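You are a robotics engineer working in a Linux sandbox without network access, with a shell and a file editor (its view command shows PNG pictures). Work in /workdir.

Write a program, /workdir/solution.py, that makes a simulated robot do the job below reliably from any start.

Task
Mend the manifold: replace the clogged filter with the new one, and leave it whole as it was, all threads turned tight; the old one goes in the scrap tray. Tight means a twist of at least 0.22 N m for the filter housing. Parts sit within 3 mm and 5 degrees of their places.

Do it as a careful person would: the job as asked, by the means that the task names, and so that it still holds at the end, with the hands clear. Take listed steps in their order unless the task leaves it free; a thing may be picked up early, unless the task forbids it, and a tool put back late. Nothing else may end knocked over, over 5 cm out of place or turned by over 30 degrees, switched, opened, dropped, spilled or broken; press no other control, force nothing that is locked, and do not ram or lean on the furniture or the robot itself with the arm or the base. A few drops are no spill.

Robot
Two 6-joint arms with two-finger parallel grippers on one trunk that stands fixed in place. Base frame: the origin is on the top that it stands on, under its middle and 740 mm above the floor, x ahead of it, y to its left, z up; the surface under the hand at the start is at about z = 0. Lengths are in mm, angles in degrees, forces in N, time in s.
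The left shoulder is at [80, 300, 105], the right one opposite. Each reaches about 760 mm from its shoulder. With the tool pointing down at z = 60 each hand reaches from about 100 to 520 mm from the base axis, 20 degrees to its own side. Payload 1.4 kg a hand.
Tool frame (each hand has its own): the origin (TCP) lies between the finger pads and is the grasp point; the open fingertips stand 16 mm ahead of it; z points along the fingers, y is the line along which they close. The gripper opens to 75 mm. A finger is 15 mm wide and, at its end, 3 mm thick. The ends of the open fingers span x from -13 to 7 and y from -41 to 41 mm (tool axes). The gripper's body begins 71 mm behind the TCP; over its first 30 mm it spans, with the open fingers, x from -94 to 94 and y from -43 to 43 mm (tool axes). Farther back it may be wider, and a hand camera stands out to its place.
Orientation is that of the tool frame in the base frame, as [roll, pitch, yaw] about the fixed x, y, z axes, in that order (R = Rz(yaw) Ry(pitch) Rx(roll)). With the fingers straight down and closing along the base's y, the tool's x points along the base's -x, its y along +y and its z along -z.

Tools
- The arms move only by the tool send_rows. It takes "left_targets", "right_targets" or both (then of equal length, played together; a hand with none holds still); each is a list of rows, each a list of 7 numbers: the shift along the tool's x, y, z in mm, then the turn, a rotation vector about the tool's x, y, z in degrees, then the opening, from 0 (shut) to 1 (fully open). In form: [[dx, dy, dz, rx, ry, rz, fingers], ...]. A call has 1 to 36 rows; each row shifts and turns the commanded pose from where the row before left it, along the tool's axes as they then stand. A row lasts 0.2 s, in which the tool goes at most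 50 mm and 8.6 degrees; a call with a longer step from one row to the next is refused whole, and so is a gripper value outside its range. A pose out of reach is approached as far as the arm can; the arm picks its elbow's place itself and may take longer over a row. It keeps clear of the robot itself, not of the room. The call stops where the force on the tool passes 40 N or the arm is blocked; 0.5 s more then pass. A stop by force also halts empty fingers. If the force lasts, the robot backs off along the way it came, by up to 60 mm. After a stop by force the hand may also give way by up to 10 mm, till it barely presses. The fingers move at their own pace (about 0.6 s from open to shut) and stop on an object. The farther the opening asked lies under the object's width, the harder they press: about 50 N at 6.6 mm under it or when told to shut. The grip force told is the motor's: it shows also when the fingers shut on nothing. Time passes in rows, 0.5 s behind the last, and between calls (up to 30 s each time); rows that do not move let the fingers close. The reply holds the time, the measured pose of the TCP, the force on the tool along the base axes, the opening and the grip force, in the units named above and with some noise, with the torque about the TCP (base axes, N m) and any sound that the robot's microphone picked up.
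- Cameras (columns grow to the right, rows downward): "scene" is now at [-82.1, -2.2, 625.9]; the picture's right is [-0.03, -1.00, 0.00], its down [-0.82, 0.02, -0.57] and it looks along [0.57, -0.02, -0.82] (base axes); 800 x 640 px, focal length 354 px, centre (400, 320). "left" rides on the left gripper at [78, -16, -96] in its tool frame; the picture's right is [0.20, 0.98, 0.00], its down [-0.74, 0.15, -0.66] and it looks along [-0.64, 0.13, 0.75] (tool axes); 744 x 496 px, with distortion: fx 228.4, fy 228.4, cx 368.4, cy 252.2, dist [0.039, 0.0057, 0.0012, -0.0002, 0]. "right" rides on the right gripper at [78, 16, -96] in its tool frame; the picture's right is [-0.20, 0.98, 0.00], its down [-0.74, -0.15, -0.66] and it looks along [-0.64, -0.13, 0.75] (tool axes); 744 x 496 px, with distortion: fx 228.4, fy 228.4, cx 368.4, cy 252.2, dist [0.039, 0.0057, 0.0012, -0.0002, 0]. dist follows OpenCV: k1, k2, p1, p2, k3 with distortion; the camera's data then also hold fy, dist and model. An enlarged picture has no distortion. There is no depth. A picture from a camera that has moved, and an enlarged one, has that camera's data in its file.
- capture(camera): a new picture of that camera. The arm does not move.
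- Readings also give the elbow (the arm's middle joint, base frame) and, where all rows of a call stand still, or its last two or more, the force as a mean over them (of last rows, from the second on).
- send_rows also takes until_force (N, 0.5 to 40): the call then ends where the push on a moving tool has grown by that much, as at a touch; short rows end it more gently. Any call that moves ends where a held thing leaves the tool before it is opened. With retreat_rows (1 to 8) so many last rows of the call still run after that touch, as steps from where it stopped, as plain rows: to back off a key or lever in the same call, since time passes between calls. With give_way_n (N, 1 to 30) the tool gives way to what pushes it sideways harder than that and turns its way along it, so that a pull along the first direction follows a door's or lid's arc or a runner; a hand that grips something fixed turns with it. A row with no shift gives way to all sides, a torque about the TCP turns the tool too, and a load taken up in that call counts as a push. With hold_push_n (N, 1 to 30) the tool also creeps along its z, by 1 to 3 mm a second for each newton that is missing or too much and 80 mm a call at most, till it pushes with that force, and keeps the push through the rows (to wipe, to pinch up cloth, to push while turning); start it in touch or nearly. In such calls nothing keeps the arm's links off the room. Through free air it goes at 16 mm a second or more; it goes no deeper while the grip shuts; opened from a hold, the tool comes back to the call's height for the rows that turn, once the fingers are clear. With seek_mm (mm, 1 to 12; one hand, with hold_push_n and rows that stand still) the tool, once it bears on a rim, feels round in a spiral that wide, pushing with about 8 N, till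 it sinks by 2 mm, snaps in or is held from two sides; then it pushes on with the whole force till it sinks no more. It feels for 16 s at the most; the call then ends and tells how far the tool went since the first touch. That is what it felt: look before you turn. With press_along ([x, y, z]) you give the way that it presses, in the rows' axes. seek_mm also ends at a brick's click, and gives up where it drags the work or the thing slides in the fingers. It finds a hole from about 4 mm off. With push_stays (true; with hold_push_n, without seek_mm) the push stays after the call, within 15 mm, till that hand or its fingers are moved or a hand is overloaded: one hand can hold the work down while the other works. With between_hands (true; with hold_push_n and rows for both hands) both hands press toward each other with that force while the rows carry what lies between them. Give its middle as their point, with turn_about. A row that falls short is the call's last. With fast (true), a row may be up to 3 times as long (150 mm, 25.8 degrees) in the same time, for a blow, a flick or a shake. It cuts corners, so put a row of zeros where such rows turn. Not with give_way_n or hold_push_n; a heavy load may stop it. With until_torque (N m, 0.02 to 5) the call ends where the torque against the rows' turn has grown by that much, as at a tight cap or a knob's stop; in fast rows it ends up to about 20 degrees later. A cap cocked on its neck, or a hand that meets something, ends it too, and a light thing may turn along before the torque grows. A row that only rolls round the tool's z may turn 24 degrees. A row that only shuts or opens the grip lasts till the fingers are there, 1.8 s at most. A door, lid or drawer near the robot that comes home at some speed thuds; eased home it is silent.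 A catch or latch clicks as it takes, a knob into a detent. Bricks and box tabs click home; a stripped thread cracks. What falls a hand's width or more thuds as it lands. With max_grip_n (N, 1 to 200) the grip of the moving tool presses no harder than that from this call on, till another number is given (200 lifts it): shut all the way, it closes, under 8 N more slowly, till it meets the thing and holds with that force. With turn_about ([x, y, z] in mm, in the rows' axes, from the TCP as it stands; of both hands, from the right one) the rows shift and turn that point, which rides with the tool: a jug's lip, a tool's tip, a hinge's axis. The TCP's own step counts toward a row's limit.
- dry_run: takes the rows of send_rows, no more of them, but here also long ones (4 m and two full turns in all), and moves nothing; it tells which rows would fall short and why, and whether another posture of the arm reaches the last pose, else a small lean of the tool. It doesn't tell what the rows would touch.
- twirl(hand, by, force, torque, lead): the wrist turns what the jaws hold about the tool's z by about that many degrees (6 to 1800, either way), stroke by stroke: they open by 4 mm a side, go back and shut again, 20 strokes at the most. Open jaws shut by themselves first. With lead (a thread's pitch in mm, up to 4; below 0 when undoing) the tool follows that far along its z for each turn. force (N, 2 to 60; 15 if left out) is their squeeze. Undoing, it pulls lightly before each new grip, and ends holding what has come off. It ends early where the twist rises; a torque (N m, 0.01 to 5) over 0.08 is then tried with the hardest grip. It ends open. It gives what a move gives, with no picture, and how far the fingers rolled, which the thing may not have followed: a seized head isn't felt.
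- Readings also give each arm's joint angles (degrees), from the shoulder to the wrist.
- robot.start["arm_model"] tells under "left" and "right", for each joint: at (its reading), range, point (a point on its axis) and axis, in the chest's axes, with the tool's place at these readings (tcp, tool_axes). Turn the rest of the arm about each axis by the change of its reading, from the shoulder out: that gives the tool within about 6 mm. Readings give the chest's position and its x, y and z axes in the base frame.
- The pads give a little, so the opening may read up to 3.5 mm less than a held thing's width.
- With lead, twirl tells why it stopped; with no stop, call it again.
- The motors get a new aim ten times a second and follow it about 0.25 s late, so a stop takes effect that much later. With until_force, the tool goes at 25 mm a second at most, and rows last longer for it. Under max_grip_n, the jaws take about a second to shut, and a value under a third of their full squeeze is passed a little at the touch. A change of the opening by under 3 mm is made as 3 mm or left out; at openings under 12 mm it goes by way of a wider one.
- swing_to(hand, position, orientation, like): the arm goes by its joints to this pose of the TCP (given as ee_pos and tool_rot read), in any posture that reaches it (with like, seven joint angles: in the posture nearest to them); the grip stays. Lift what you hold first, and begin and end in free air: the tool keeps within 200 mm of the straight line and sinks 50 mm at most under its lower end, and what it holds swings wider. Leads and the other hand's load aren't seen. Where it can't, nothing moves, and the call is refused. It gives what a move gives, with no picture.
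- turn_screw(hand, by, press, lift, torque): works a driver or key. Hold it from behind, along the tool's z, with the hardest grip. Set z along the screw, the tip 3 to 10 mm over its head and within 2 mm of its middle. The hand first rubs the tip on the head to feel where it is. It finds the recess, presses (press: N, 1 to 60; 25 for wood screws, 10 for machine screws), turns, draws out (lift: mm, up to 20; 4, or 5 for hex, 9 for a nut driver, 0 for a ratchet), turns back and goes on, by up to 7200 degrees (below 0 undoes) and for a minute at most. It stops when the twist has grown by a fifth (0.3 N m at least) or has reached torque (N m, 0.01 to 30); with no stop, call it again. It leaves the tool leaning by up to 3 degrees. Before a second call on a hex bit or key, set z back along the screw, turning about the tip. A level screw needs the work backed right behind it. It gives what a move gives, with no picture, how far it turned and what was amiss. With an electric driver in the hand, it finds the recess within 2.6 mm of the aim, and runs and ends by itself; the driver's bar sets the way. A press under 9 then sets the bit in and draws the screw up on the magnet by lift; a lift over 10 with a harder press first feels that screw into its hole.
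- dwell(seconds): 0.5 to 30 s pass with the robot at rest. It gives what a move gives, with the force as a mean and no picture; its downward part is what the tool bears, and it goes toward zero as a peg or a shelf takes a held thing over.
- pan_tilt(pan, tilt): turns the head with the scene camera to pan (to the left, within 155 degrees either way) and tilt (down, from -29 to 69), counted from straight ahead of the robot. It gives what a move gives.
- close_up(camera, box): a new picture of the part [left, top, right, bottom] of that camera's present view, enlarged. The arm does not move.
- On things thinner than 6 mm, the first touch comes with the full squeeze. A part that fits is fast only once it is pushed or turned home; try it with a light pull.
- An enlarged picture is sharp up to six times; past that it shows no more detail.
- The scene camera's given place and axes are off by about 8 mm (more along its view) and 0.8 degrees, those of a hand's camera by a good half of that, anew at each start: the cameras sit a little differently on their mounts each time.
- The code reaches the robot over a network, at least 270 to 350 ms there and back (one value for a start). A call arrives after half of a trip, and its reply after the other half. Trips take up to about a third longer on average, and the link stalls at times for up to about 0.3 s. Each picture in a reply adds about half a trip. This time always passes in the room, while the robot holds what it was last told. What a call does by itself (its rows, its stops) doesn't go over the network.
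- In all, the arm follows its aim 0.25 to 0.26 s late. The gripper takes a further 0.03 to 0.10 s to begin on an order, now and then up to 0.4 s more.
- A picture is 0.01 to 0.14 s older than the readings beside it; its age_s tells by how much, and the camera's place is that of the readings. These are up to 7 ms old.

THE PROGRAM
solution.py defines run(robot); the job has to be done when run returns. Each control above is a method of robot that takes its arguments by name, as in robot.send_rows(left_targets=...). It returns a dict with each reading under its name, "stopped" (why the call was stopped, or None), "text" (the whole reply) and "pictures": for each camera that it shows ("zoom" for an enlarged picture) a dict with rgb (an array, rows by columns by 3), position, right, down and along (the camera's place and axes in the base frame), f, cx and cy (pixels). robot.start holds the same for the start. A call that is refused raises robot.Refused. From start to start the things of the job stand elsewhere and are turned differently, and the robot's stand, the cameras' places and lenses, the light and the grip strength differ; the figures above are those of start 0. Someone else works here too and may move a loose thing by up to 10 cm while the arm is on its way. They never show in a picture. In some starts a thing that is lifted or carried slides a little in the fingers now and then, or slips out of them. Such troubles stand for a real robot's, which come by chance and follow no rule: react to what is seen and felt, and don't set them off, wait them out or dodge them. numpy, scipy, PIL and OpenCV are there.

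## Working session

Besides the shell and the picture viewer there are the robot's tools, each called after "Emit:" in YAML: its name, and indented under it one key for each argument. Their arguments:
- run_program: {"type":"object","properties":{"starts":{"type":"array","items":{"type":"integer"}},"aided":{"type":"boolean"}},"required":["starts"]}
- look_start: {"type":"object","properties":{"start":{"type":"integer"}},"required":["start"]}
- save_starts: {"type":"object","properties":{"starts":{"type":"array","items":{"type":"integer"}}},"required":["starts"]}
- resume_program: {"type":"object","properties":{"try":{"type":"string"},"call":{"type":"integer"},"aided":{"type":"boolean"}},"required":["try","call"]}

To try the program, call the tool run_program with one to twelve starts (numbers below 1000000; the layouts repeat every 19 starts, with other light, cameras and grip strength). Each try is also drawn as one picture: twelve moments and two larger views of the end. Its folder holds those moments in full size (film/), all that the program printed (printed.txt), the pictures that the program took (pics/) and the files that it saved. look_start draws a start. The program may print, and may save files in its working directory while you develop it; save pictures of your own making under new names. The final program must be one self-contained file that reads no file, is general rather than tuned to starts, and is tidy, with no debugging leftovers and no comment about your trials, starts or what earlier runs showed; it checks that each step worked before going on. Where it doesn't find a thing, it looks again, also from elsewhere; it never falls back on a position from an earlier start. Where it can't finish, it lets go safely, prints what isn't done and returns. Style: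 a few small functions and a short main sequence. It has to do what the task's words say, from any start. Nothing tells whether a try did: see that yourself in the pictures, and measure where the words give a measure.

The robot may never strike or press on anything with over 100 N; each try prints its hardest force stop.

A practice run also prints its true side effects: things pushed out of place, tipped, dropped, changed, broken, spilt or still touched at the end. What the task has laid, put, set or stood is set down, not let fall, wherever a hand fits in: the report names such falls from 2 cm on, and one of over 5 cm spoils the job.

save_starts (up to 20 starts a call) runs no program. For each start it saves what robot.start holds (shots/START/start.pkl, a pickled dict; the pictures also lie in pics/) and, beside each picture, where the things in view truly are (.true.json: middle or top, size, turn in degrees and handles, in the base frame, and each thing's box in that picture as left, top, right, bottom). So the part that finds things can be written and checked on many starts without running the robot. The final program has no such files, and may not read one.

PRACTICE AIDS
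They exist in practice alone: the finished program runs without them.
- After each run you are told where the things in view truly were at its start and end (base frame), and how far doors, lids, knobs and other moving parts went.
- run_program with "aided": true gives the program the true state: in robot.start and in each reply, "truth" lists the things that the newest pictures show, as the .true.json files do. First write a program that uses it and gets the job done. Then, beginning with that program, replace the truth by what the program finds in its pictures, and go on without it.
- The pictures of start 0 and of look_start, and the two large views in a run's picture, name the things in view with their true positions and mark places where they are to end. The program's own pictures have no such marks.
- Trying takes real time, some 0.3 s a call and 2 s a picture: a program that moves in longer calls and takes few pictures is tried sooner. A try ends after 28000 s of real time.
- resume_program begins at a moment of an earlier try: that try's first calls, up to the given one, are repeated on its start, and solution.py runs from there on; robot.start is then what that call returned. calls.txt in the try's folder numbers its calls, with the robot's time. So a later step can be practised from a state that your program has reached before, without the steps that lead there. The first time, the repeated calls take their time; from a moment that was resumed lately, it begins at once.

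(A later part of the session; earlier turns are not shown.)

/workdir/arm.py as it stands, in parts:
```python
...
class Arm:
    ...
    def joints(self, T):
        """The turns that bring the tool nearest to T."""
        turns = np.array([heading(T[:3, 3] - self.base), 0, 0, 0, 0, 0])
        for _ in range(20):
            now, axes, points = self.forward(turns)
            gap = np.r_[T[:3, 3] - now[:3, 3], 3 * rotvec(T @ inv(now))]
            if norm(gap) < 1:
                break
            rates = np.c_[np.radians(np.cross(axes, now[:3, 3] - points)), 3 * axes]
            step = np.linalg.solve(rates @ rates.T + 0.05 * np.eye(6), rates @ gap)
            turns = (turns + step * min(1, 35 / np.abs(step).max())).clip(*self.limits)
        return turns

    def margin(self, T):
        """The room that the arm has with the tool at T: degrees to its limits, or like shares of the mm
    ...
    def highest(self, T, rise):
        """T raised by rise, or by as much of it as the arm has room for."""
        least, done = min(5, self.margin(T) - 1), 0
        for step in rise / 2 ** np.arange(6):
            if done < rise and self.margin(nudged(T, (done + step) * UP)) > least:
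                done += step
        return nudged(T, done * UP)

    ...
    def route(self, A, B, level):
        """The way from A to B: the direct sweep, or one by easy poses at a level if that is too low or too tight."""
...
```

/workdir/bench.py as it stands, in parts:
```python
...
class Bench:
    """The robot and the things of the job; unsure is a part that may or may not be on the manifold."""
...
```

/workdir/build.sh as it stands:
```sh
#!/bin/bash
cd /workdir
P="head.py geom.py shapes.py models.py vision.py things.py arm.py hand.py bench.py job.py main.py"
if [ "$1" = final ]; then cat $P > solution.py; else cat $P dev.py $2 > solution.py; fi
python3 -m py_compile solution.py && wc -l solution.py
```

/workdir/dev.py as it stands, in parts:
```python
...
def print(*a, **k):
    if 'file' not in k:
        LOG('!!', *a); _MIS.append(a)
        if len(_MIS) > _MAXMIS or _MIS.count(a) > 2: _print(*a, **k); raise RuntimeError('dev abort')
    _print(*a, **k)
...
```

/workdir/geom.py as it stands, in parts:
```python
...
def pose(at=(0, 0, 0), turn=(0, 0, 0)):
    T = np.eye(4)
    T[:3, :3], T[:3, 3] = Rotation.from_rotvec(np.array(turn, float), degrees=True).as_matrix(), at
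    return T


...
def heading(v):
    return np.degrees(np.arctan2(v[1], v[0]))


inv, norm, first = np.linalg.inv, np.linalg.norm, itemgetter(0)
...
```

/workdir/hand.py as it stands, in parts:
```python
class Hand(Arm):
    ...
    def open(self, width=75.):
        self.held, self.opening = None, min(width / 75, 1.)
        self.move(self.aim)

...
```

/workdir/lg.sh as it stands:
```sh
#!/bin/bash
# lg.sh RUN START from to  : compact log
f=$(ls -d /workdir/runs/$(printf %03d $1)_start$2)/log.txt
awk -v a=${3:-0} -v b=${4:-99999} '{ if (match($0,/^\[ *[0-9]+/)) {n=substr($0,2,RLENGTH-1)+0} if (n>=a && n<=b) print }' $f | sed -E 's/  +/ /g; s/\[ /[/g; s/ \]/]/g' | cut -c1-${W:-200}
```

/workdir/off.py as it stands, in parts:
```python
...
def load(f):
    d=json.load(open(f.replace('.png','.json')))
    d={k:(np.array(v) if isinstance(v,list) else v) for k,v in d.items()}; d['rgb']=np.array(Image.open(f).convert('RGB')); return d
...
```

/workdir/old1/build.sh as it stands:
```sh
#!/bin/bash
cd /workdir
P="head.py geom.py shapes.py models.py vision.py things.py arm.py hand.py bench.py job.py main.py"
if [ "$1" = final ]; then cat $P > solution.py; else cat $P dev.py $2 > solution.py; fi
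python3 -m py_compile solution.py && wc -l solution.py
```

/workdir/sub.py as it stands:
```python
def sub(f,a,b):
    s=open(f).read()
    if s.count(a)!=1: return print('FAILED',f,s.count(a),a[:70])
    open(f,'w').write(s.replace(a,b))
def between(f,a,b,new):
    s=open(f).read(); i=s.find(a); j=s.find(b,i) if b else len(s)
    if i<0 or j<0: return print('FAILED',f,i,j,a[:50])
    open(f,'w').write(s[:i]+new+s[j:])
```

```bash
cd /workdir && ./build.sh dev inj.py
```

```text
1323 solution.py
```

Emit:
run_program:
  starts: [38,39,42,43,45,48,46,54]
  aided: true

```text
start 38: the program ran to its end; ended at 712 s after 410 calls; force stops 0; side effects: none; picture: runs/031_start38/film.png
truly, at the start (base frame, mm): sprayer manifold middle [260.0, -93.0, 61.0], turned -114.0 degrees; new filter middle [286.0, -231.0, 44.0], turned -134.0 degrees; filter housing middle [260.0, -93.0, 104.0], turned -114.0 degrees; scrap tray inside top [282.0, 189.0, 4.0], turned -62.0 degrees; sprayer leaflet middle [502.0, -183.0, 133.0], turned -88.0 degrees; sprayer parts board middle [262.0, -326.0, 12.0], turned -80.0 degrees; scrap tray middle [282.0, 189.0, 15.0], turned -62.0 degrees
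truly, at the end (base frame, mm): sprayer manifold middle [260.0, -93.0, 61.0], turned -114.0 degrees; new filter middle [260.0, -93.0, 101.0], turned -162.0 degrees; filter stopper middle [156.0, 76.0, 11.0], turned 45.0 degrees; filter housing middle [170.0, -7.0, 52.0], turned -122.0 degrees; clogged filter middle [279.0, 200.0, 17.0], turned 149.0 degrees; scrap tray inside top [282.0, 189.0, 4.0], turned -62.0 degrees; scrap tray middle [282.0, 189.0, 15.0], turned -62.0 degrees; sprayer parts board middle [262.0, -326.0, 12.0], turned -80.0 degrees; sprayer leaflet middle [512.0, -184.0, 133.0], turned -90.0 degrees
Looking again: the stopper slipped out of the fingers.
Looking again: the stopper rests otherwise than it seemed.
Looking again: the stopper rests otherwise than it seemed.
Looking again: the stopper rests otherwise than it seemed.
EXC RuntimeError('dev abort') at call [410, 711.3]

start 39: the program ran to its end; ended at 592 s after 345 calls; force stops 0; side effects: spray bowl is still touched; picture: runs/031_start39/film.png
truly, at the start (base frame, mm): sprayer manifold middle [285.0, 37.0, 61.0], turned -78.0 degrees; new filter middle [287.0, -186.0, 44.0], turned 151.0 degrees; filter housing middle [285.0, 37.0, 104.0], turned -78.0 degrees; scrap tray inside top [259.0, 319.0, 4.0], turned -61.0 degrees; sprayer parts board middle [273.0, -275.0, 12.0], turned -79.0 degrees; scrap tray middle [259.0, 319.0, 15.0], turned -61.0 degrees; sprayer leaflet middle [526.0, -34.0, 133.0], turned -89.0 degrees
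truly, at the end (base frame, mm): sprayer manifold middle [284.0, 38.0, 61.0], turned -77.0 degrees; new filter middle [284.0, 38.0, 101.0], turned -132.0 degrees; filter stopper middle [284.0, 38.0, 138.0], turned -87.0 degrees; filter housing middle [180.0, 186.0, 598.0], turned 153.0 degrees; clogged filter middle [260.0, 311.0, 17.0], turned 13.0 degrees; scrap tray inside top [259.0, 319.0, 4.0], turned -61.0 degrees; sprayer parts board middle [273.0, -275.0, 12.0], turned -79.0 degrees; laser level switch middle [320.0, -820.0, 147.0], turned to -10.0 degrees (shut -10.0, open 10.0); laser level middle [320.0, -820.0, 95.0], turned 90.0 degrees
truly, parts that move: laser level switch turns from -10 (shut) to 10 (open) degrees: -10 at the start, -10 to -10 on the way, -10 at the end; pendulum lock turns from -10 (shut) to 10 (open) degrees: -10 at the start, -10 to -10 on the way, -10 at the end
Looking again: the housing slipped out of the fingers.
Looking again: the stopper is not where it was.
Looking again: the left hand was held up.
Looking again: the left hand was held up.
Looking again: the left hand was held up.
EXC RuntimeError('dev abort') at call [345, 591.4]

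start 42: the program ran to its end; ended at 1084 s after 613 calls; force stops 0; side effects: none; picture: runs/031_start42/film.png
truly, at the start (base frame, mm): sprayer manifold middle [270.0, 34.0, 61.0], turned -94.0 degrees; new filter middle [234.0, -292.0, 44.0], turned 39.0 degrees; filter housing middle [270.0, 34.0, 104.0], turned -94.0 degrees; scrap tray inside top [254.0, 243.0, 4.0], turned -102.0 degrees; sprayer parts board middle [267.0, -320.0, 12.0], turned -74.0 degrees; scrap tray middle [254.0, 243.0, 15.0], turned -102.0 degrees; sprayer leaflet middle [477.0, 36.0, 133.0], turned -91.0 degrees
truly, at the end (base frame, mm): sprayer manifold middle [270.0, 34.0, 61.0], turned -94.0 degrees; filter housing middle [270.0, 34.0, 104.0], turned -47.0 degrees; clogged filter middle [251.0, 245.0, 17.0], turned -9.0 degrees; scrap tray inside top [254.0, 243.0, 4.0], turned -102.0 degrees; sprayer parts board middle [267.0, -320.0, 12.0], turned -74.0 degrees; scrap tray middle [254.0, 243.0, 15.0], turned -102.0 degrees; laser level switch middle [270.0, -870.0, 147.0], turned to -10.0 degrees (shut -10.0, open 10.0); laser level middle [270.0, -870.0, 95.0], turned 90.0 degrees
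truly, parts that move: laser level switch turns from -10 (shut) to 10 (open) degrees: -10 at the start, -10 to -10 on the way, -10 at the end; pendulum lock turns from -10 (shut) to 10 (open) degrees: -10 at the start, -10 to -10 on the way, -10 at the end
Looking again: the stopper slipped out of the fingers.
Looking again: the stopper rests otherwise than it seemed.
The manifold is mended.

start 43: the program ran to its end; ended at 1213 s after 711 calls; force stops 0; side effects: none; picture: runs/031_start43/film.png
truly, at the start (base frame, mm): sprayer manifold middle [154.0, -64.0, 61.0], turned -65.0 degrees; new filter middle [293.0, -298.0, 44.0], turned 149.0 degrees; filter housing middle [154.0, -64.0, 104.0], turned -65.0 degrees; scrap tray inside top [260.0, 144.0, 4.0], turned -82.0 degrees; sprayer parts board middle [295.0, -353.0, 12.0], turned -97.0 degrees; scrap tray middle [260.0, 144.0, 15.0], turned -82.0 degrees; sprayer leaflet middle [494.0, 22.0, 133.0], turned -87.0 degrees
truly, at the end (base frame, mm): sprayer manifold middle [154.0, -64.0, 61.0], turned -65.0 degrees; filter housing middle [154.0, -64.0, 104.0], turned -73.0 degrees; clogged filter middle [267.0, 143.0, 17.0], turned -56.0 degrees; scrap tray inside top [260.0, 145.0, 4.0], turned -82.0 degrees; sprayer parts board middle [295.0, -353.0, 12.0], turned -97.0 degrees; scrap tray middle [260.0, 145.0, 15.0], turned -82.0 degrees
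Looking again: the stopper slipped out of the fingers.
The manifold is mended.

start 45: the program ran to its end; ended at 747 s after 314 calls; force stops 1, the hardest at 40 N; side effects: none; picture: runs/031_start45/film.png
truly, at the start (base frame, mm): sprayer manifold middle [187.0, 30.0, 61.0], turned -106.0 degrees; new filter middle [267.0, -147.0, 44.0], turned -99.0 degrees; filter housing middle [187.0, 30.0, 104.0], turned -106.0 degrees; scrap tray inside top [243.0, 359.0, 4.0], turned -95.0 degrees; scrap tray middle [243.0, 359.0, 15.0], turned -95.0 degrees; sprayer parts board middle [255.0, -215.0, 12.0], turned -72.0 degrees; sprayer leaflet middle [517.0, 56.0, 133.0], turned -96.0 degrees
truly, at the end (base frame, mm): sprayer manifold middle [190.0, 27.0, 61.0], turned -103.0 degrees; new filter middle [189.0, 28.0, 101.0], turned -102.0 degrees; filter stopper middle [269.0, 32.0, 13.0], turned 177.0 degrees; filter housing middle [341.0, -24.0, 52.0], turned -168.0 degrees; clogged filter middle [244.0, 358.0, 17.0], turned 22.0 degrees; scrap tray inside top [245.0, 360.0, 4.0], turned -96.0 degrees; scrap tray middle [245.0, 360.0, 15.0], turned -96.0 degrees; sprayer parts board middle [255.0, -215.0, 12.0], turned -72.0 degrees; laser level switch middle [320.0, -770.0, 147.0], turned to -10.0 degrees (shut -10.0, open 10.0); laser level middle [320.0, -770.0, 95.0], turned 90.0 degrees
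truly, parts that move: laser level switch turns from -10 (shut) to 10 (open) degrees: -10 at the start, -10 to -10 on the way, -10 at the end
Looking again: the stopper slipped out of the fingers.
Looking again: the stopper rests otherwise than it seemed.
Looking again: the left hand was held up.
Stopped, as the stopper is out of reach. Not done: putting on the stopper, putting on the housing, tightening the housing.

start 48: the program ran to its end; ended at 596 s after 343 calls; force stops 0; side effects: none; picture: runs/031_start48/film.png
truly, at the start (base frame, mm): sprayer manifold middle [315.0, 23.0, 61.0], turned -130.0 degrees; new filter middle [341.0, -256.0, 44.0], turned 39.0 degrees; filter housing middle [315.0, 23.0, 104.0], turned -130.0 degrees; scrap tray inside top [349.0, 258.0, 4.0], turned -66.0 degrees; scrap tray middle [349.0, 258.0, 15.0], turned -66.0 degrees; sprayer parts board middle [338.0, -318.0, 12.0], turned -113.0 degrees; sprayer leaflet middle [568.0, 50.0, 133.0], turned -88.0 degrees
truly, at the end (base frame, mm): sprayer manifold middle [315.0, 23.0, 61.0], turned -130.0 degrees; new filter middle [315.0, 22.0, 101.0], turned 104.0 degrees; filter stopper middle [315.0, 22.0, 138.0], turned -123.0 degrees; filter housing middle [133.0, -220.0, 25.0], turned 21.0 degrees; clogged filter middle [343.0, 250.0, 17.0], turned -2.0 degrees; scrap tray inside top [349.0, 258.0, 4.0], turned -66.0 degrees; sprayer parts board middle [340.0, -320.0, 12.0], turned -113.0 degrees; scrap tray middle [349.0, 258.0, 15.0], turned -66.0 degrees
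Looking again: the housing slipped out of the fingers.
Stopped, as the housing is out of reach. Not done: putting on the housing, tightening the housing.

start 46: the program ran to its end; ended at 1019 s after 636 calls; force stops 0; side effects: none; picture: runs/031_start46/film.png
truly, at the start (base frame, mm): sprayer manifold middle [188.0, -11.0, 61.0], turned -114.0 degrees; new filter middle [425.0, -247.0, 13.0], turned -94.0 degrees; filter housing middle [188.0, -11.0, 104.0], turned -114.0 degrees; scrap tray inside top [374.0, 225.0, 4.0], turned -68.0 degrees; scrap tray middle [374.0, 225.0, 15.0], turned -68.0 degrees; sprayer parts board middle [279.0, -285.0, 12.0], turned -93.0 degrees; sprayer leaflet middle [587.0, 4.0, 133.0], turned -93.0 degrees
truly, at the end (base frame, mm): sprayer manifold middle [192.0, -17.0, 61.0], turned -109.0 degrees; filter housing middle [192.0, -17.0, 104.0], turned -167.0 degrees; clogged filter middle [375.0, 213.0, 17.0], turned -2.0 degrees; scrap tray inside top [374.0, 225.0, 4.0], turned -68.0 degrees; sprayer parts board middle [279.0, -285.0, 12.0], turned -93.0 degrees; scrap tray middle [374.0, 225.0, 15.0], turned -68.0 degrees
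Looking again: the right hand was held up.
Looking again: the housing slipped out of the fingers.
The manifold is mended.

start 54: the program ran to its end; ended at 984 s after 585 calls; force stops 0; side effects: none; picture: runs/031_start54/film.png
truly, at the start (base frame, mm): sprayer manifold middle [273.0, 22.0, 61.0], turned -73.0 degrees; new filter middle [372.0, -220.0, 13.0], turned -82.0 degrees; filter housing middle [273.0, 22.0, 104.0], turned -73.0 degrees; scrap tray inside top [244.0, 232.0, 4.0], turned -110.0 degrees; sprayer parts board middle [241.0, -273.0, 12.0], turned -84.0 degrees; scrap tray middle [244.0, 232.0, 15.0], turned -110.0 degrees; sprayer leaflet middle [523.0, 125.0, 133.0], turned -83.0 degrees
truly, at the end (base frame, mm): sprayer manifold middle [273.0, 21.0, 61.0], turned -71.0 degrees; filter housing middle [273.0, 21.0, 104.0], turned -1.0 degrees; clogged filter middle [241.0, 244.0, 17.0], turned -31.0 degrees; scrap tray inside top [244.0, 232.0, 4.0], turned -110.0 degrees; sprayer parts board middle [240.0, -273.0, 12.0], turned -84.0 degrees; scrap tray middle [244.0, 232.0, 15.0], turned -110.0 degrees; laser level switch middle [320.0, -820.0, 147.0], turned to -10.0 degrees (shut -10.0, open 10.0); laser level middle [320.0, -820.0, 95.0], turned 90.0 degrees; sprayer leaflet middle [523.0, 125.0, 133.0], turned -83.0 degrees
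truly, parts that move: pendulum lock turns from -10 (shut) to 10 (open) degrees: -10 at the start, -10 to -10 on the way, -10 at the end; laser level switch turns from -10 (shut) to 10 (open) degrees: -10 at the start, -10 to -10 on the way, -10 at the end
Looking again: the housing slipped out of the fingers.
The manifold is mended.
```

```bash
cd /workdir && grep -h -E "inject|DROP" runs/031_start*/log.txt | cut -c1-120; W=230 ./lg.sh 31 39 | awk '/DROP/{f=1} f' | sed -E 's/ F \[[^]]*\] M \[[^]]*\]//' | head -90
```

```text
[ 10   7.5]    inject {'stopper': (1, 11)}
[274 456.7]    DROP stopper from [323.7  27.  208.4]
[ 10   7.7]    inject {'housing': (0, 20)}
[104 229.1]    DROP housing from [165.7 -50.7 221.9]
[ 10   8.7]    inject {'stopper': (1, 8)}
[289 506.7]    DROP stopper from [223.  -96.5 143.6]
[ 10   7.8]    inject {'stopper': (0, 5)}
[141 280.6]    DROP stopper from [167.7 -68.3 199.6]
[ 11   7.7]    inject {'stopper': (0, 11)}
[151 315.5]    DROP stopper from [327.5  84.1 130.6]
[ 10   7.5]    inject {'housing': (1, 7)}
[446 704.7]    DROP housing from [297.5 -50.1 157.7]
[ 15  53.0]    inject {'housing': (0, 25)}
[115 274.4]    DROP housing from [220.4 -96.4 148. ]
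[ 10   7.7]    inject {'housing': (0, 9)}
[100 216.9]    DROP housing from [274.7  18.9 203.9]
[104 229.1] DROP housing from [165.7 -50.7 221.9]
[106 232.9] set_down/go_over/travel l [166.9 -51.1 229.5] e [-0.4 0.2 -4.] [0.8 0.3 -0.2] w 0.0 39.5 
[106 232.9] !! Looking again: the housing slipped out of the fingers.
[106 232.9] == survey ['old', 'stopper'] unsure housing held [None, None]
[107 234.6] survey/clear_hands/open l [167. -51. 229.6] e [-0.3 0.3 -3.9] [0.7 0.3 -0.2] w 26.1 0.0 
[108 240.0] clear_hands/go_over/travel l [262.5 440.7 223.2] e [1.8 0.2 3.2] [-0. -0.4 0.6] w 26.1 0.1 
[109 240.0] T filhou[114,24,25]y-151t90
[110 240.0] fit survey/find mani q=0.64 d=42 [293. 32.6 129.] moved [-1.6 1.2 -2.7] axis [-1.4 0.7 57.3]
[110 240.0] fit survey filter q=0.48 d=12 [301.2 32.8 101.3] moved [6.8 0.9 1.3] axis [-1.1 0.8 57.3]
[110 240.0] fit survey stopper q=0.83 d=12 [294.6 32.8 134.3] moved [0.2 0.9 -2.3] axis [-1.8 0.7 57.3]
[110 240.0] fit survey housing q=0.23 d=12 [299.5 21.6 109.1] moved [5.1 -10.4 0.] axis [-7.1 -0.2 56.9]
[111 240.0] fit survey/find tray q=0.90 d=42 [268.5 313.7 12.5] moved [1.2 1. -2.] axis [2.5 1.9 57.2]
[112 240.0] fit survey/find filter q=0.97 d=42 [302. -194.6 40.7] moved [0.3 -0.1 -0.3] axis [0.1 0.3 57.3]
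[113 240.0] fit survey/find housing q=0.23 d=42 [291.7 21.3 102.8] moved [-2.8 -10.1 -2.9] axis [-0.2 -0.4 57.3]
[114 240.0] fit survey/find housing q=0.82 d=42 [123.6 16.3 23.8] moved [-20.4 28.3 -28.2] axis [-28.1 49.9 -0.4]
[114 240.0] plan stopper 3.0s ('right', '[290.4 27.2 154.8] z[18.4 21.9 -49.6] x[-31.9 -38. -28.6] m36', '[329.8 -104.9 28.8] z[28.4 4. -49.6] x[-49.1 -6.9 -28.7] m16')
[115 256.7] close_in/go_over/travel r [287.8 24.7 199.4] e [-2.5 -2.5 0.] [-0.3 0.4 0.2] w 74.9 0.0 
[116 257.8] close_in/go_over/travel r [289.7 26.9 200.3] e [-0.6 -0.3 5.3] [0.3 0. 0.1] w 74.9 0.1 
[117 259.0] take/close_in/open r [289.7 26.9 195.8] e [-0.6 -0.3 0.8] [0. 0.2 0.1] w 56.9 0.0 
[118 259.0] fit take/close_in/see mani q=0.64 d=35 [288.7 31. 129.2] moved [-5.7 -1. 0.1] axis [1. 0.8 57.3]
[119 262.8] take/close_in/reach r [287.1 26.5 164.6] e [1.5 -0.4 -3.3] [-0.6 0.4 0.2] w 56.9 0.1 
[120 263.9] take/close_in/reach r [285.9 26.7 166.4] e [2.3 -0.4 -6.2] [-0.8 0.6 0.3] w 56.9 0.1 
[121 263.9] fit take/close_in/see mani q=0.61 d=12 [288.3 32.3 129.6] moved [-0.4 1.4 0.5] axis [1. 0.8 57.3]
[122 265.9] take/close_in/reach r [284.1 27.9 159.] e [1.4 -0.4 -2.7] [-0.7 0.3 0.2] w 56.9 0.0 
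[123 267.1] take/close_in/reach r [285.4 27.8 155.7] e [2. -0.5 -2.5] [-0.3 0.2 0.] w 56.9 0.1 
[124 267.1] fit take/close_in/see mani q=0.60 d=6 [289.6 32.4 129.5] moved [1.3 0. -0.2] axis [1.1 0.9 57.3]
[124 267.1] fit take/close_in/see mani q=0.60 d=16 [289.6 32.4 129.5] moved [1.3 0.1 -0.2] axis [1.1 0.9 57.3]
[125 270.4] take/close_in/reach r [284.7 27.8 155.5] e [0.1 -0.2 -2.1] [-0. -0. -0.] w 56.9 0.1 
[126 271.6] take/close_in/reach r [285.1 28. 157.2] e [-1. -0.2 -0.3] [0.3 -0.3 -0.2] w 56.9 0.0 
[127 272.6] take/close_in/reach r [285.6 28.3 156.8] e [-1.5 0.1 1.1] [0.3 -0.3 -0.4] w 56.9 0.1 
[128 273.7] take/close_in/reach r [286.4 28.4 154.9] e [-1.2 0.4 0.6] [-0. -0.1 -0.2] w 56.9 0.0 
[129 276.4] take/take/shut_on r [286.3 28.5 154.9] e [-1.3 0.5 0.6] [-0.1 -0.2 -0.1] w 25.4 17.4 
[130 277.8] take/take/reach r [286.4 27.3 176.] e [-1. -0.2 -1.8] [-0. -0.3 0.2] w 25.4 17.8 
[131 277.8] T filsto[282,37,159]y-78t0
[131 277.8] fit take/see_held/see stopper q=0.80 d=5 [291.6 32.7 157.] moved [1.7 1.2 -1.1] axis [0.8 -0.6 57.3]
[132 277.8] fit take/take/filter_came_along tray q=0.86 d=2 [291.8 33. 150.7] moved [0.3 0.2 -0.3] axis [0.1 0.3 57.3]
[133 280.4] set_down/go_over/travel r [286.1 27.3 200.7] e [-1.3 -0.2 0.5] [0.2 -0.5 0.2] w 25.4 17.3 
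[134 282.7] set_down/go_over/travel r [326.4 -99. 199.2] e [2.5 4.8 -1.] [0.2 -0.2 1.1] w 25.4 17.5 
[135 284.6] set_down/go_over/travel r [324.3 -102.1 85.4] e [0.5 1.7 5.] [0.5 -0.5 0.3] w 25.4 17.7 
[136 284.6] T filsto[323,-96,70]y-120t2
[136 284.6] fit set_down/see_held/see stopper q=0.74 d=5 [331.2 -101.7 66.1] moved [-0.8 -0.2 0.2] axis [0.1 -1.4 57.3]
[137 286.8] set_aside/set_down/reach r [324. -104.8 54.8] e [0.1 0.3 3.6] [0.5 0.1 0.4] w 25.4 17.6 
[138 287.9] set_aside/set_down/lower r [323.4 -104.2 51.2] e [-0.5 0.9 4.] [0.5 0.1 0.4] w 25.4 16.9 
[139 289.0] set_aside/set_down/lower r [323.2 -104.2 46.5] e [-0.7 0.8 3.3] [0.5 0.1 0.5] w 25.4 17.3 
[140 290.0] set_aside/set_down/lower r [324. -103.4 42.4] e [0.1 1.6 3.2] [0.5 0.1 0.4] w 25.4 17.2 
[141 291.1] set_aside/set_down/lower r [324.1 -103.3 38.9] e [0.2 1.6 3.6] [0.5 0.1 0.5] w 25.4 17.6 
[142 292.2] set_aside/set_down/lower r [323.3 -104.1 34.8] e [-0.6 0.8 3.5] [0.5 0.1 0.4] w 25.4 17.1 
[143 293.3] set_aside/set_down/lower r [323.5 -103.2 30.4] e [-0.4 1.6 3.1] [0.5 0.1 0.5] w 25.4 17.2 
[144 294.4] set_aside/set_down/lower r [324.3 -103.2 26.8] e [0.3 1.5 3.5] [0.5 -0. 0.4] w 25.4 17.7 
[145 295.5] set_aside/set_down/lower r [324.9 -102.5 25.3] e [0.9 2.2 6.] [0.7 -0.3 0.4] w 25.4 17.5 
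[146 296.6] set_aside/set_down/lower r [326.4 -101.4 25.4] e [2.4 3.2 10.1] [1.1 -0.7 0.5] w 25.4 16.9 
[147 297.7] set_aside/set_down/lower r [326.6 -101.5 25.6] e [2.6 3.2 5.3] [1.1 -0.7 0.5] w 25.4 17.8 
[148 298.9] set_aside/set_down/open r [325.6 -102.5 23.3] e [1.6 2.2 3.] [0.6 -0.4 0.4] w 50.3 0.0 
[149 300.4] set_aside/set_down r [323.1 -105.4 61.3] e [-0.9 -0.7 -4.1] [-0.3 0.8 0.3] w 50.3 0.1 
[149 300.4] == survey ['old'] unsure None held [None, None]
[150 302.3] clear_hands/go_over/travel r [323.6 -104.2 185.9] e [-0.3 0.5 -1.7] [0.3 0.3 0.3] w 50.3 0.0 
[151 305.9] clear_hands/go_over/travel r [263.9 -443.3 221.] e [3.2 -2.8 1.] [-0.6 -0.3 -0.6] w 50.3 0.1 
[152 305.9] T filsto[327,-97,11]y-121t0
[153 305.9] fit survey/find mani q=0.66 d=42 [295.5 32.6 130.5] moved [1.2 0.6 1.5] axis [0.5 0.6 57.3]
[154 305.9] fit survey/find tray q=0.90 d=42 [268.5 313.7 12.4] moved [1.2 1. -2.1] axis [2.5 1.9 57.2]
[155 305.9] fit survey/find filter q=0.97 d=42 [302. -194.6 40.7] moved [-0. 0. 0.1] axis [0.1 0.3 57.3]
[156 305.9] fit survey/find stopper q=0.84 d=42 [339.7 -103.8 9.8] moved [1. -2. 3.8] axis [-0.9 1.4 57.3]
[157 305.9] fit survey/find housing q=0.79 d=42 [123.5 16.3 24.1] moved [0.2 -0. -0.7] axis [-28.1 49.9 -0.4]
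[157 305.9] plan old filter 1.3s ('left', '[292.2 35.1 125.9] z[18.4 -21.9 -49.6] x[-31.9 38. -28.6] m35', '[262.8 331.1 48.] z[6.9 -27.8 -49.6] x[12. -48.1 28.6] m10')
[158 316.9] close_in/go_over/travel l [286.3 49.3 186.8] e [-1.5 6.4 -2.] [0.4 0.6 0.3] w 26.1 0.1 
[159 317.9] close_in/go_over/travel l [288.7 44.8 187.6] e [0.9 1.9 6.] [-0.5 -0.2 0.1] w 26.1 0.1 
[160 319.2] take/close_in/open l [287.6 44.5 186.] e [-0.2 1.6 4.4] [-0.3 -0.1 -0.1] w 56.9 0.0 
[161 319.2] fit take/close_in/see mani q=0.71 d=35 [288.7 40.6 126.2] moved [-1.8 0.9 -1.4] axis [1.2 -1.4 57.3]
[162 322.2] take/close_in/reach l [287.5 43.8 155.3] e [0.6 1.5 5.7] [-0.5 -0.3 0.1] w 56.9 0.0 
[163 322.2] fit take/close_in/see mani q=0.69 d=12 [288.1 40.3 127.5] moved [-0.6 -0.3 1.3] axis [1.1 -1.4 57.3]
[164 324.3] take/close_in/reach l [286.5 43.1 123.9] e [0.8 0.9 6.] [-0.3 -0.3 -0.] w 56.9 0.1 
[165 324.3] fit take/close_in/see mani q=0.70 d=6 [288.9 39. 127.7] moved [0.8 -1.4 0.3] axis [1.3 -1.6 57.3]
[166 327.8] take/take/shut_on l [286.5 43. 122.3] e [0.8 0.8 4.4] [-0.3 -0.4 -0.2] w 25.7 19.0 
[167 329.3] take/take/reach l [286. 43.5 150.5] e [0.8 2. -0.3] [-0.3 -0.5 -0.5] w 25.7 18.8 
[168 331.0] take/take/reach l [285.9 42.9 186.4] e [0.6 2.6 -1.1] [0.1 -0.1 -0.2] w 25.7 19.3 
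[169 331.0] T clofil[282,37,165]y-77t1
[169 331.0] fit take/see_held/see filter q=0.79 d=5 [287.7 40.2 163.1] moved [-0.6 0.2 2.] axis [2.7 -2. 57.2]
[170 333.1] set_down/go_over/travel l [285.2 42.9 215.8] e [-0.1 2.6 0.] [0.1 -0. -0.3] w 25.7 18.6 
[171 340.0] set_down/go_over/travel l [258.7 339.5 134.3] e [1.2 2.4 0.7] [1.2 -0.7 -0.7] w 25.7 18.4 
[172 341.1] set_down/go_over/travel l [256. 338. 127.1] e [-1.4 0.9 2.] [0.7 -0.1 -0.6] w 25.7 18.4 
[173 341.1] T clofil[259,325,114]y56t59
[173 341.1] fit scrap/set_down/see tray q=0.97 d=35 [254.9 314.4 13.1] moved [-6.4 -5.4 1.5] axis [3.4 1.1 57.2]
[174 341.1] fit set_down/see_held/see filter q=0.71 d=5 [260.9 321.2 112.7] moved [0.1 -0.6 1.8] axis [-11. 46.5 31.6]
[175 344.7] scrap/set_down/reach l [252.8 334.1 54.5] e [-0.2 2.4 2.4] [1.1 0.1 -0.6] w 25.7 19.0 
[176 345.8] scrap/set_down/lower l [252.2 333.1 49.4] e [-0.8 1.3 1.3] [0.8 0.2 -0.6] w 25.7 18.5 
[177 346.8] scrap/set_down/lower l [252.1 333.2 46.] e [-0.9 1.4 1.9] [0.8 0.2 -0.6] w 25.7 19.4 
[178 347.9] scrap/set_down/lower l [252.5 332.3 44.5] e [-0.5 0.4 4.4] [0.3 0.2 -0.4] w 25.7 18.7 
[179 349.1] scrap/set_down/open l [252.5 333. 43.4] e [-0.5 1.1 3.3] [0.2 0.2 -0.2] w 50.7 0.1 
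[180 350.7] scrap/set_down l [250.3 330.5 80.7] e [-2.7 -1.4 -4.4] [-0.4 0.8 -0.1] w 50.7 0.1 
[180 350.7] == survey [] unsure None held [None, None]
```

```bash
cd /workdir && W=330 ./lg.sh 31 39 305 400 | sed -E 's/ M \[[^]]*\]//' | grep -v "fit survey/find \(mani\|tray\)" | head -50
```

```text
[305 527.6] put_on/insert/lower r [287.2 26. 161.4] e [-0.2 1.3 -3.1] [-0.9 0.4 -0.1] F [0.2 2.6 0.8] w 25.4 19.6 
[306 528.8] put_on/insert/lower r [287.6 26. 156.7] e [0.2 1.3 -3.8] [-0.9 0.4 -0.1] F [0.8 2.7 1.8] w 25.4 19.3 
[307 529.9] put_on/insert/lower r [287.2 26.1 153.6] e [-0.3 1.4 -2.9] [-0.8 0.4 -0.1] F [0. 0.6 -0.3] w 25.4 19.5 
[308 530.9] put_on/insert/lower r [288.3 27.2 153.3] e [0.8 2.4 0.8] [-0.2 -0. -0.1] F [-0.1 2.2 2.7] w 25.4 18.8 
[309 532.0] put_on/insert/lower r [288.7 27.7 153.] e [1.1 2.9 4.5] [0. -0.2 -0.1] F [0.5 2.3 4.6] w 25.0 18.2 
[310 533.0] put_on/insert/lower r [288.7 27.6 153.2] e [1.2 2.8 -0.3] [0. -0.2 -0.1] F [-0.5 0.5 -0.2] w 25.0 18.3 
[311 533.0] T newfil[284,38,101]y-132t1 filsto[285,39,138]y-87t1
[311 533.0] fit sight/see_held/see stopper q=0.78 d=5 [294.6 35.2 135.7] moved [1.7 1.2 -0.7] axis [3.3 0.7 57.2]
[311 533.0] fit insert/sight/see mani q=0.70 d=5 [291.9 32.7 129.7] moved [0.8 0.9 -0.2] axis [2.2 1.3 57.2]
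[311 533.0] seated stopper True [1.9 -2.8 -1.3] [-0.8 -0.9]
[312 535.6] put_on/open r [288.2 26.9 151.7] e [0.7 2.1 -1.8] [-0.1 -0.1 -0.2] F [0.4 1.5 0.7] w 56.6 0.1 
[313 535.6] T newfil[284,38,101]y-132t0 filsto[284,38,138]y-87t0
[313 535.6] fit put_on/check_seat/see stopper q=0.81 d=6 [292.1 32.9 136.2] moved [-0. 0. -1.] axis [1.4 0.9 57.3]
[313 535.6] fit put_on/check_seat/see mani q=0.69 d=6 [291.3 32.2 129.5] moved [-0.6 -0.5 -0.2] axis [1.9 0.9 57.3]
[313 535.6] seated stopper True [0.4 -0.9 -0.8] [0. 0.6]
[313 535.6] == survey ['new', 'stopper'] unsure None held [None, None]
[314 537.9] clear_hands/go_over/travel r [287. 23.3 200.3] e [-0.6 -1.4 0.8] [0.4 -0.5 -0.2] F [-3.4 -2.9 -2.3] w 56.6 0.1 
[315 542.8] clear_hands/go_over/travel r [263.8 -442.8 221.6] e [3.1 -2.3 1.6] [-0.3 -0.5 -0.2] F [1.3 0.3 1.] w 56.6 0.1 
[319 542.8] fit survey/find housing q=0.69 d=42 [125.2 15.4 20.3] moved [1.6 -0. -4.4] axis [-27.4 50.2 -3.8]
[319 542.8] plan housing 2.9s ('left', '[113.2 34.6 24.2] z[7.1 -13. -55.3] x[-26.5 48.6 -14.8] m11', '[340.4 475.7 73.9] z[44.8 -32.5 -14.8] x[12. -8.7 55.3] m15')
[320 554.1] close_in/go_over/travel l [107.2 40.8 199.6] e [0. -0.8 -1.7] [-0.4 0.2 -0.4] F [-0.5 2. -2.9] w 50.7 0.0 
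[321 556.0] close_in/go_over/travel l [105.6 40.7 95.8] e [-1.6 -0.9 1.1] [-0.1 0.3 -0.4] F [-0.1 -1. 1.1] w 50.7 0.1 
[322 557.3] take/close_in/open l [106. 40.8 95.7] e [-1.2 -0.8 1.] [-0. 0.1 -0.1] F [0.4 -0.5 0.1] w 74.9 0.0 
[323 557.3] fit take/close_in/see housing q=0.96 d=35 [121.7 29.6 25.9] moved [4. 7.2 4.] axis [-28.3 49.8 1.8]
[324 559.6] take/close_in/reach l [111. 48.8 75.9] e [-1.9 -0.6 3.9] [-0.8 0.5 -0.1] F [0. -0.9 1.1] w 74.9 0.1 
[325 559.6] fit take/close_in/see housing q=0.95 d=12 [123.1 29.2 25.4] moved [1.5 -0.4 -0.5] axis [-28.4 49.7 1.5]
[326 562.0] take/close_in/reach l [115. 47.1 25.4] e [0.3 -1.7 3.9] [-0.3 0.1 -0.3] F [0.4 -0.9 1.4] w 74.9 0.0 
[327 563.0] take/close_in/reach l [113. 48.9 23.8] e [1. -1. 2.2] [0.3 -0.1 -0.3] F [0.1 -0.8 0.6] w 74.9 0.1 
[328 563.0] fit take/close_in/see housing q=0.84 d=6 [120.8 26.7 25.6] moved [-2.3 -2.5 0.3] axis [-28.1 49.9 1.2]
[329 564.8] take/close_in/reach l [110.7 47.8 22.8] e [0.8 0.8 -0.8] [0.6 0.2 -0.] F [-0.6 1.3 -0.7] w 74.9 0.0 
[330 566.1] take/close_in/reach l [109.2 47.2 23.8] e [-0.2 2.2 -2.5] [0.6 0.2 -0.1] F [-0.6 1.3 -1.6] w 74.9 0.0 
[331 567.4] take/close_in/reach l [109.6 47.2 24.1] e [-0.6 3.5 -4.] [0.6 0.2 -0.] F [1.1 0.8 -1.4] w 74.9 0.0 
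[332 568.4] take/close_in/reach l [110.3 44.6 26.7] e [-0.4 2.4 -2.9] [0.3 0.1 0.] F [-0.2 0.3 -0.5] w 74.9 0.0 
[333 569.6] take/close_in/reach l [110.3 44.5 26.7] e [-0.2 1.1 -1.8] [-0.1 0. 0.] F [-0.3 0. -0.4] w 74.9 0.1 
[334 570.7] take/close_in/reach l [110.6 45.8 26.9] e [0.4 1.1 -0.5] [-0.1 -0. 0.2] F [0. -0.4 -0.9] w 74.9 0.1 
[335 572.5] take/take/shut_on l [110.3 45.9 26.9] e [0.1 1.2 -0.5] [-0.1 -0.1 0.] F [0.5 0.3 -0.3] w 48.4 51.8 
[336 573.9] take/take/reach l [109.7 49.8 52.8] e [-0.3 5.1 -8.3] [1.6 0. -0.1] F [0.5 -0.4 -2.7] w 48.4 52.3 
[337 575.0] take/take/reach l [109.1 47.1 60.2] e [-1.3 6.4 -8.6] [1.9 0.3 -0.1] F [1. -0.3 -3.9] w 48.4 51.9 
[338 575.0] T filhou[112,24,58]y-150t89
[338 575.0] fit take/see_held/see housing q=0.81 d=5 [119.3 28.1 58.9] moved [0.1 0.1 0.2] axis [-28.3 49.7 2.9]
[339 578.0] set_down/go_over/travel l [111.6 44.3 193.1] e [1.2 3.6 -4.4] [0.9 0.2 -0.1] F [-0.4 2.1 -4.9] w 48.4 52.0 
[340 585.5] set_down/go_over/travel l [205.2 229.9 612.6] e [33.8 66.3 124.1] [8.5 -34.3 -8.6] F [0. -1.6 -0.9] w 48.4 52.6 ['left hand out of reach, approached as far as the arm can: row 32 (row 32: joint 4 at its end (1 is at the shoulder); short by 27.0 mm and 7.0 degrees)']
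[341 586.6] go_over/travel/held_up l [204. 228.4 607.1] e [-1.2 -1.5 -5.5] [-1.8 1.3 0.] F [0.8 -0.4 -1.] w 48.4 52.8 
[341 586.6] !! Looking again: the left hand was held up.
[341 586.6] == survey ['new', 'stopper'] unsure housing held ['housing', None]
[342 587.8] clear_hands/go_over/travel l [203.9 221.1 604.5] e [-76.3 -197.2 373.8] [105.8 -49.8 -94.9] F [0.5 -0.1 -0.6] w 48.4 52.2 ['left hand out of reach, approached as far as the arm can: row 1 (row 1: joint 4 at its end (1 is at the shoulder); short by 11.0 mm and 3.0 degrees)']
[343 588.9] go_over/travel/held_up l [202. 219.7 603.2] e [-1.9 -1.4 -1.3] [-0.1 0.2 0.3] F [0.2 0.3 -1.5] w 48.4 52.3 
[343 588.9] !! Looking again: the left hand was held up.
[343 588.9] == survey ['new', 'stopper'] unsure housing held ['housing', None]
[344 590.0] clear_hands/go_over/travel l [198. 213.3 602.2] e [-66.8 -230.1 377.2] [110.8 -44.3 -99.] F [0.3 -0.1 -0.2] w 48.4 51.8 ['left hand out of reach, approached as far as the arm can: row 1 (row 1: joint 4, 5 at its end (1 is at the shoulder); short by 13.0 mm and 3.0 degrees)']
```

```bash
cd /workdir && cat > t31.py <<'E'
from off import *
class R: pass
r=R(); r.start=pickle.load(open('shots/1/start.pkl','rb')); b=Bench(r); h=b.hands[0]
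m=r.start['arm_model']['left']; print(m['at'],m['range']); print(h.limits); print(h.axes, h.points)
def P(p,z,x):
    z=np.array(z)/norm(z); x=np.array(x); x=x-z*(x@z); x/=norm(x); T=pose(p); T[:3,:3]=np.c_[x,np.cross(z,x),z]; return T
A=P([111,44,193],[7.1,-13,-55.3],[-26.5,48.6,-14.8]); B=P([340.4,475.7,123.9],[44.8,-32.5,-14.8],[12,-8.7,55.3])
for z in (74,124,160,200,240,280): B[2,3]=z; print(z,h.joints(B),h.margin(B))
B[2,3]=124; E=h.highest(B,150); print(E[:3,3],h.joints(A))
L=h.route(A,E,274)
for T in L[::3]: print(T[:3,3],h.joints(T).round(),round(h.margin(T)))
E
python3 t31.py
```

```text
[0.51, 25.34, 0.0, 76.3, 79.69, 89.57, 0.69] [[-148.0, 173.0], [-88.0, 118.0], [0.0, 0.0], [2.0, 175.0], [-88.0, 88.0], [2.0, 178.0], [-118.0, 118.0]]
[[-148.51 -113.34  -56.3  -167.69  -87.57 -118.69]
 [ 172.49   92.66   65.7     8.31   88.43  117.31]]
[[ 0.    0.   -1.  ]
 [ 0.01  1.    0.  ]
 [ 0.01  1.    0.  ]
 [ 0.01  1.    0.  ]
 [ 1.   -0.01 -0.02]
 [ 0.02  0.01  1.  ]] [[ 60.  300.   64.1]
 [ 80.  299.8 105. ]
 [193.  298.8 343.6]
 [445.  296.6 353. ]
 [482.8 296.2 278.1]
 [442.5 296.3 243.7]]
74 [-63.57  10.08  38.15 -19.47 -72.18  57.99] 15.392241386261091
124 [-63.53   2.73  35.72  -9.73 -72.17  58.04] 15.400251214102994
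160 [-63.49  -1.64  32.68  -2.48 -72.16  58.22] 10.78696334361361
200 [-63.47  -5.38  27.93   5.8  -72.14  58.44] 2.505912015944612
240 [-63.46  -7.61  21.47   8.31 -72.22  58.39] -58.71806049069416
280 [-63.43  -8.72  13.18   8.31 -72.3   58.99] -196.0813024782272
[340.4  475.7  184.94] [ 78.25 -29.82  16.2   -2.05   4.86  16.12]
[112.86  33.68 219.76] [ -80.  -43.  -56.    8.  -48. -119.] -5324
[114.    17.96 305.2 ] [ 83. -39.  -3.  -1.  16.  37.] -267
[112.78  27.33 392.21] [ 89. -33. -22.   6.  27.  36.] 2
[136.52  47.98 439.14] [ 86. -33. -32.   8.  32.  40.] 0
[207.18  63.69 415.25] [ 68. -31. -28.   6.  27.  34.] 2
[274.49 102.31 390.79] [ 50. -30. -24.   5.  22.  27.] 4
[330.29 162.53 365.95] [ 33. -28. -21.   4.  18.  21.] 5
[367.25 240.1  340.88] [ 15. -27. -17.   2.  13.  15.] 6
[379.87 328.27 315.73] [ -3. -25. -14.   1.   8.   9.] 7
[365.27 418.65 290.63] [-21. -23. -11.  -0.   4.   3.] 8
[341.05 472.1  261.41] [-34. -21.  -6.  -1.  -3.   2.] 9
[341.47 460.13 229.29] [-38. -19.  -2.  -0. -12.  10.] 9
[341.01 448.14 206.07] [-42. -17.   3.   0. -22.  17.] 8
[341.04 438.68 191.49] [-46. -14.   8.   1. -31.  25.] 8
[342.01 434.26 184.33] [-50. -12.  13.   1. -41.  33.] 7
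[343.44 436.93 182.56] [-54. -10.  18.   2. -50.  40.] 7
[344.02 447.88 183.66] [-58.  -7.  23.   2. -60.  48.] 6
[341.9  467.1  184.94] [-62.  -5.  28.   2. -69.  56.] 6
```

```bash
cd /workdir && python3 - <<'E'
from sub import *
sub('arm.py','turns = np.array([heading(T[:3, 3] - self.base), 0, 0, 0, 0, 0])','turns = np.array([heading(T[:3, 3] - self.base) * self.axes[0, 2], 0, 0, 0, 0, 0])')
E
python3 t31.py | tail -22; python3 - <<'E'
import pickle
s=pickle.load(open('/workdir/shots/1/start.pkl','rb'))['arm_model']['right']; print(s['axis'])
E
```

```text
124 [-63.5    2.97  35.43  -9.14 -72.22  57.55] 15.346558279719488
160 [-63.49  -1.4   32.44  -2.07 -72.21  57.84] 10.37861768858562
200 [-63.5   -5.01  27.62   6.32 -72.17  57.89] 1.9916169150293026
240 [-63.46  -7.61  21.47   8.31 -72.22  58.39] -58.718060490692665
280 [-63.43  -8.72  13.18   8.31 -72.3   58.99] -196.08130247822854
[340.4  475.7  184.94] [ 78.26 -29.82  16.2   -2.06   4.87  16.12]
[111.33  42.01 212.8 ] [ 78. -32.  13.  -2.   4.  12.] 10
[111.  44. 274.] [ 78. -36.   5.   0.   0.  -1.] 8
[186.95  60.11 274.88] [ 62. -34.   3.  -0.   0.  -1.] 8
[257.58  99.01 275.61] [ 45. -32.   1.  -0.   0.  -1.] 9
[315.98 158.86 275.96] [ 28. -30.  -1.  -0.   0.  -1.] 9
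[355.92 235.75 275.92] [ 12. -28.  -3.  -1.   0.  -1.] 9
[372.42 323.88 275.49] [ -5. -26.  -5.  -1.   0.  -1.] 9
[362.35 416.01 274.68] [-22. -23.  -7.  -1.   0.  -1.] 9
[341.   472.07 261.33] [-34. -21.  -7.  -1.  -3.   2.] 9
[341.37 460.08 229.15] [-38. -19.  -1.  -1. -12.   9.] 9
[340.88 448.06 205.9 ] [-42. -16.   3.   0. -22.  17.] 8
[340.89 438.57 191.34] [-46. -14.   8.   1. -31.  25.] 8
[341.87 434.16 184.23] [-50. -12.  13.   1. -41.  33.] 7
[343.36 436.9  182.52] [-54.  -9.  18.   2. -50.  40.] 7
[344.02 447.96 183.67] [-58.  -7.  23.   2. -60.  48.] 6
[341.98 467.38 184.96] [-62.  -5.  28.   3. -69.  55.] 6
[[0.0, 0.0, 1.0], [-0.0076, 1.0, 0.0], [0.0, 0.0, 0.0], [-0.0076, 1.0, 0.0], [-0.0076, 1.0, 0.0], [-0.9993, -0.0076, 0.0373], [-0.0373, 0.0072, -0.9993]]
```

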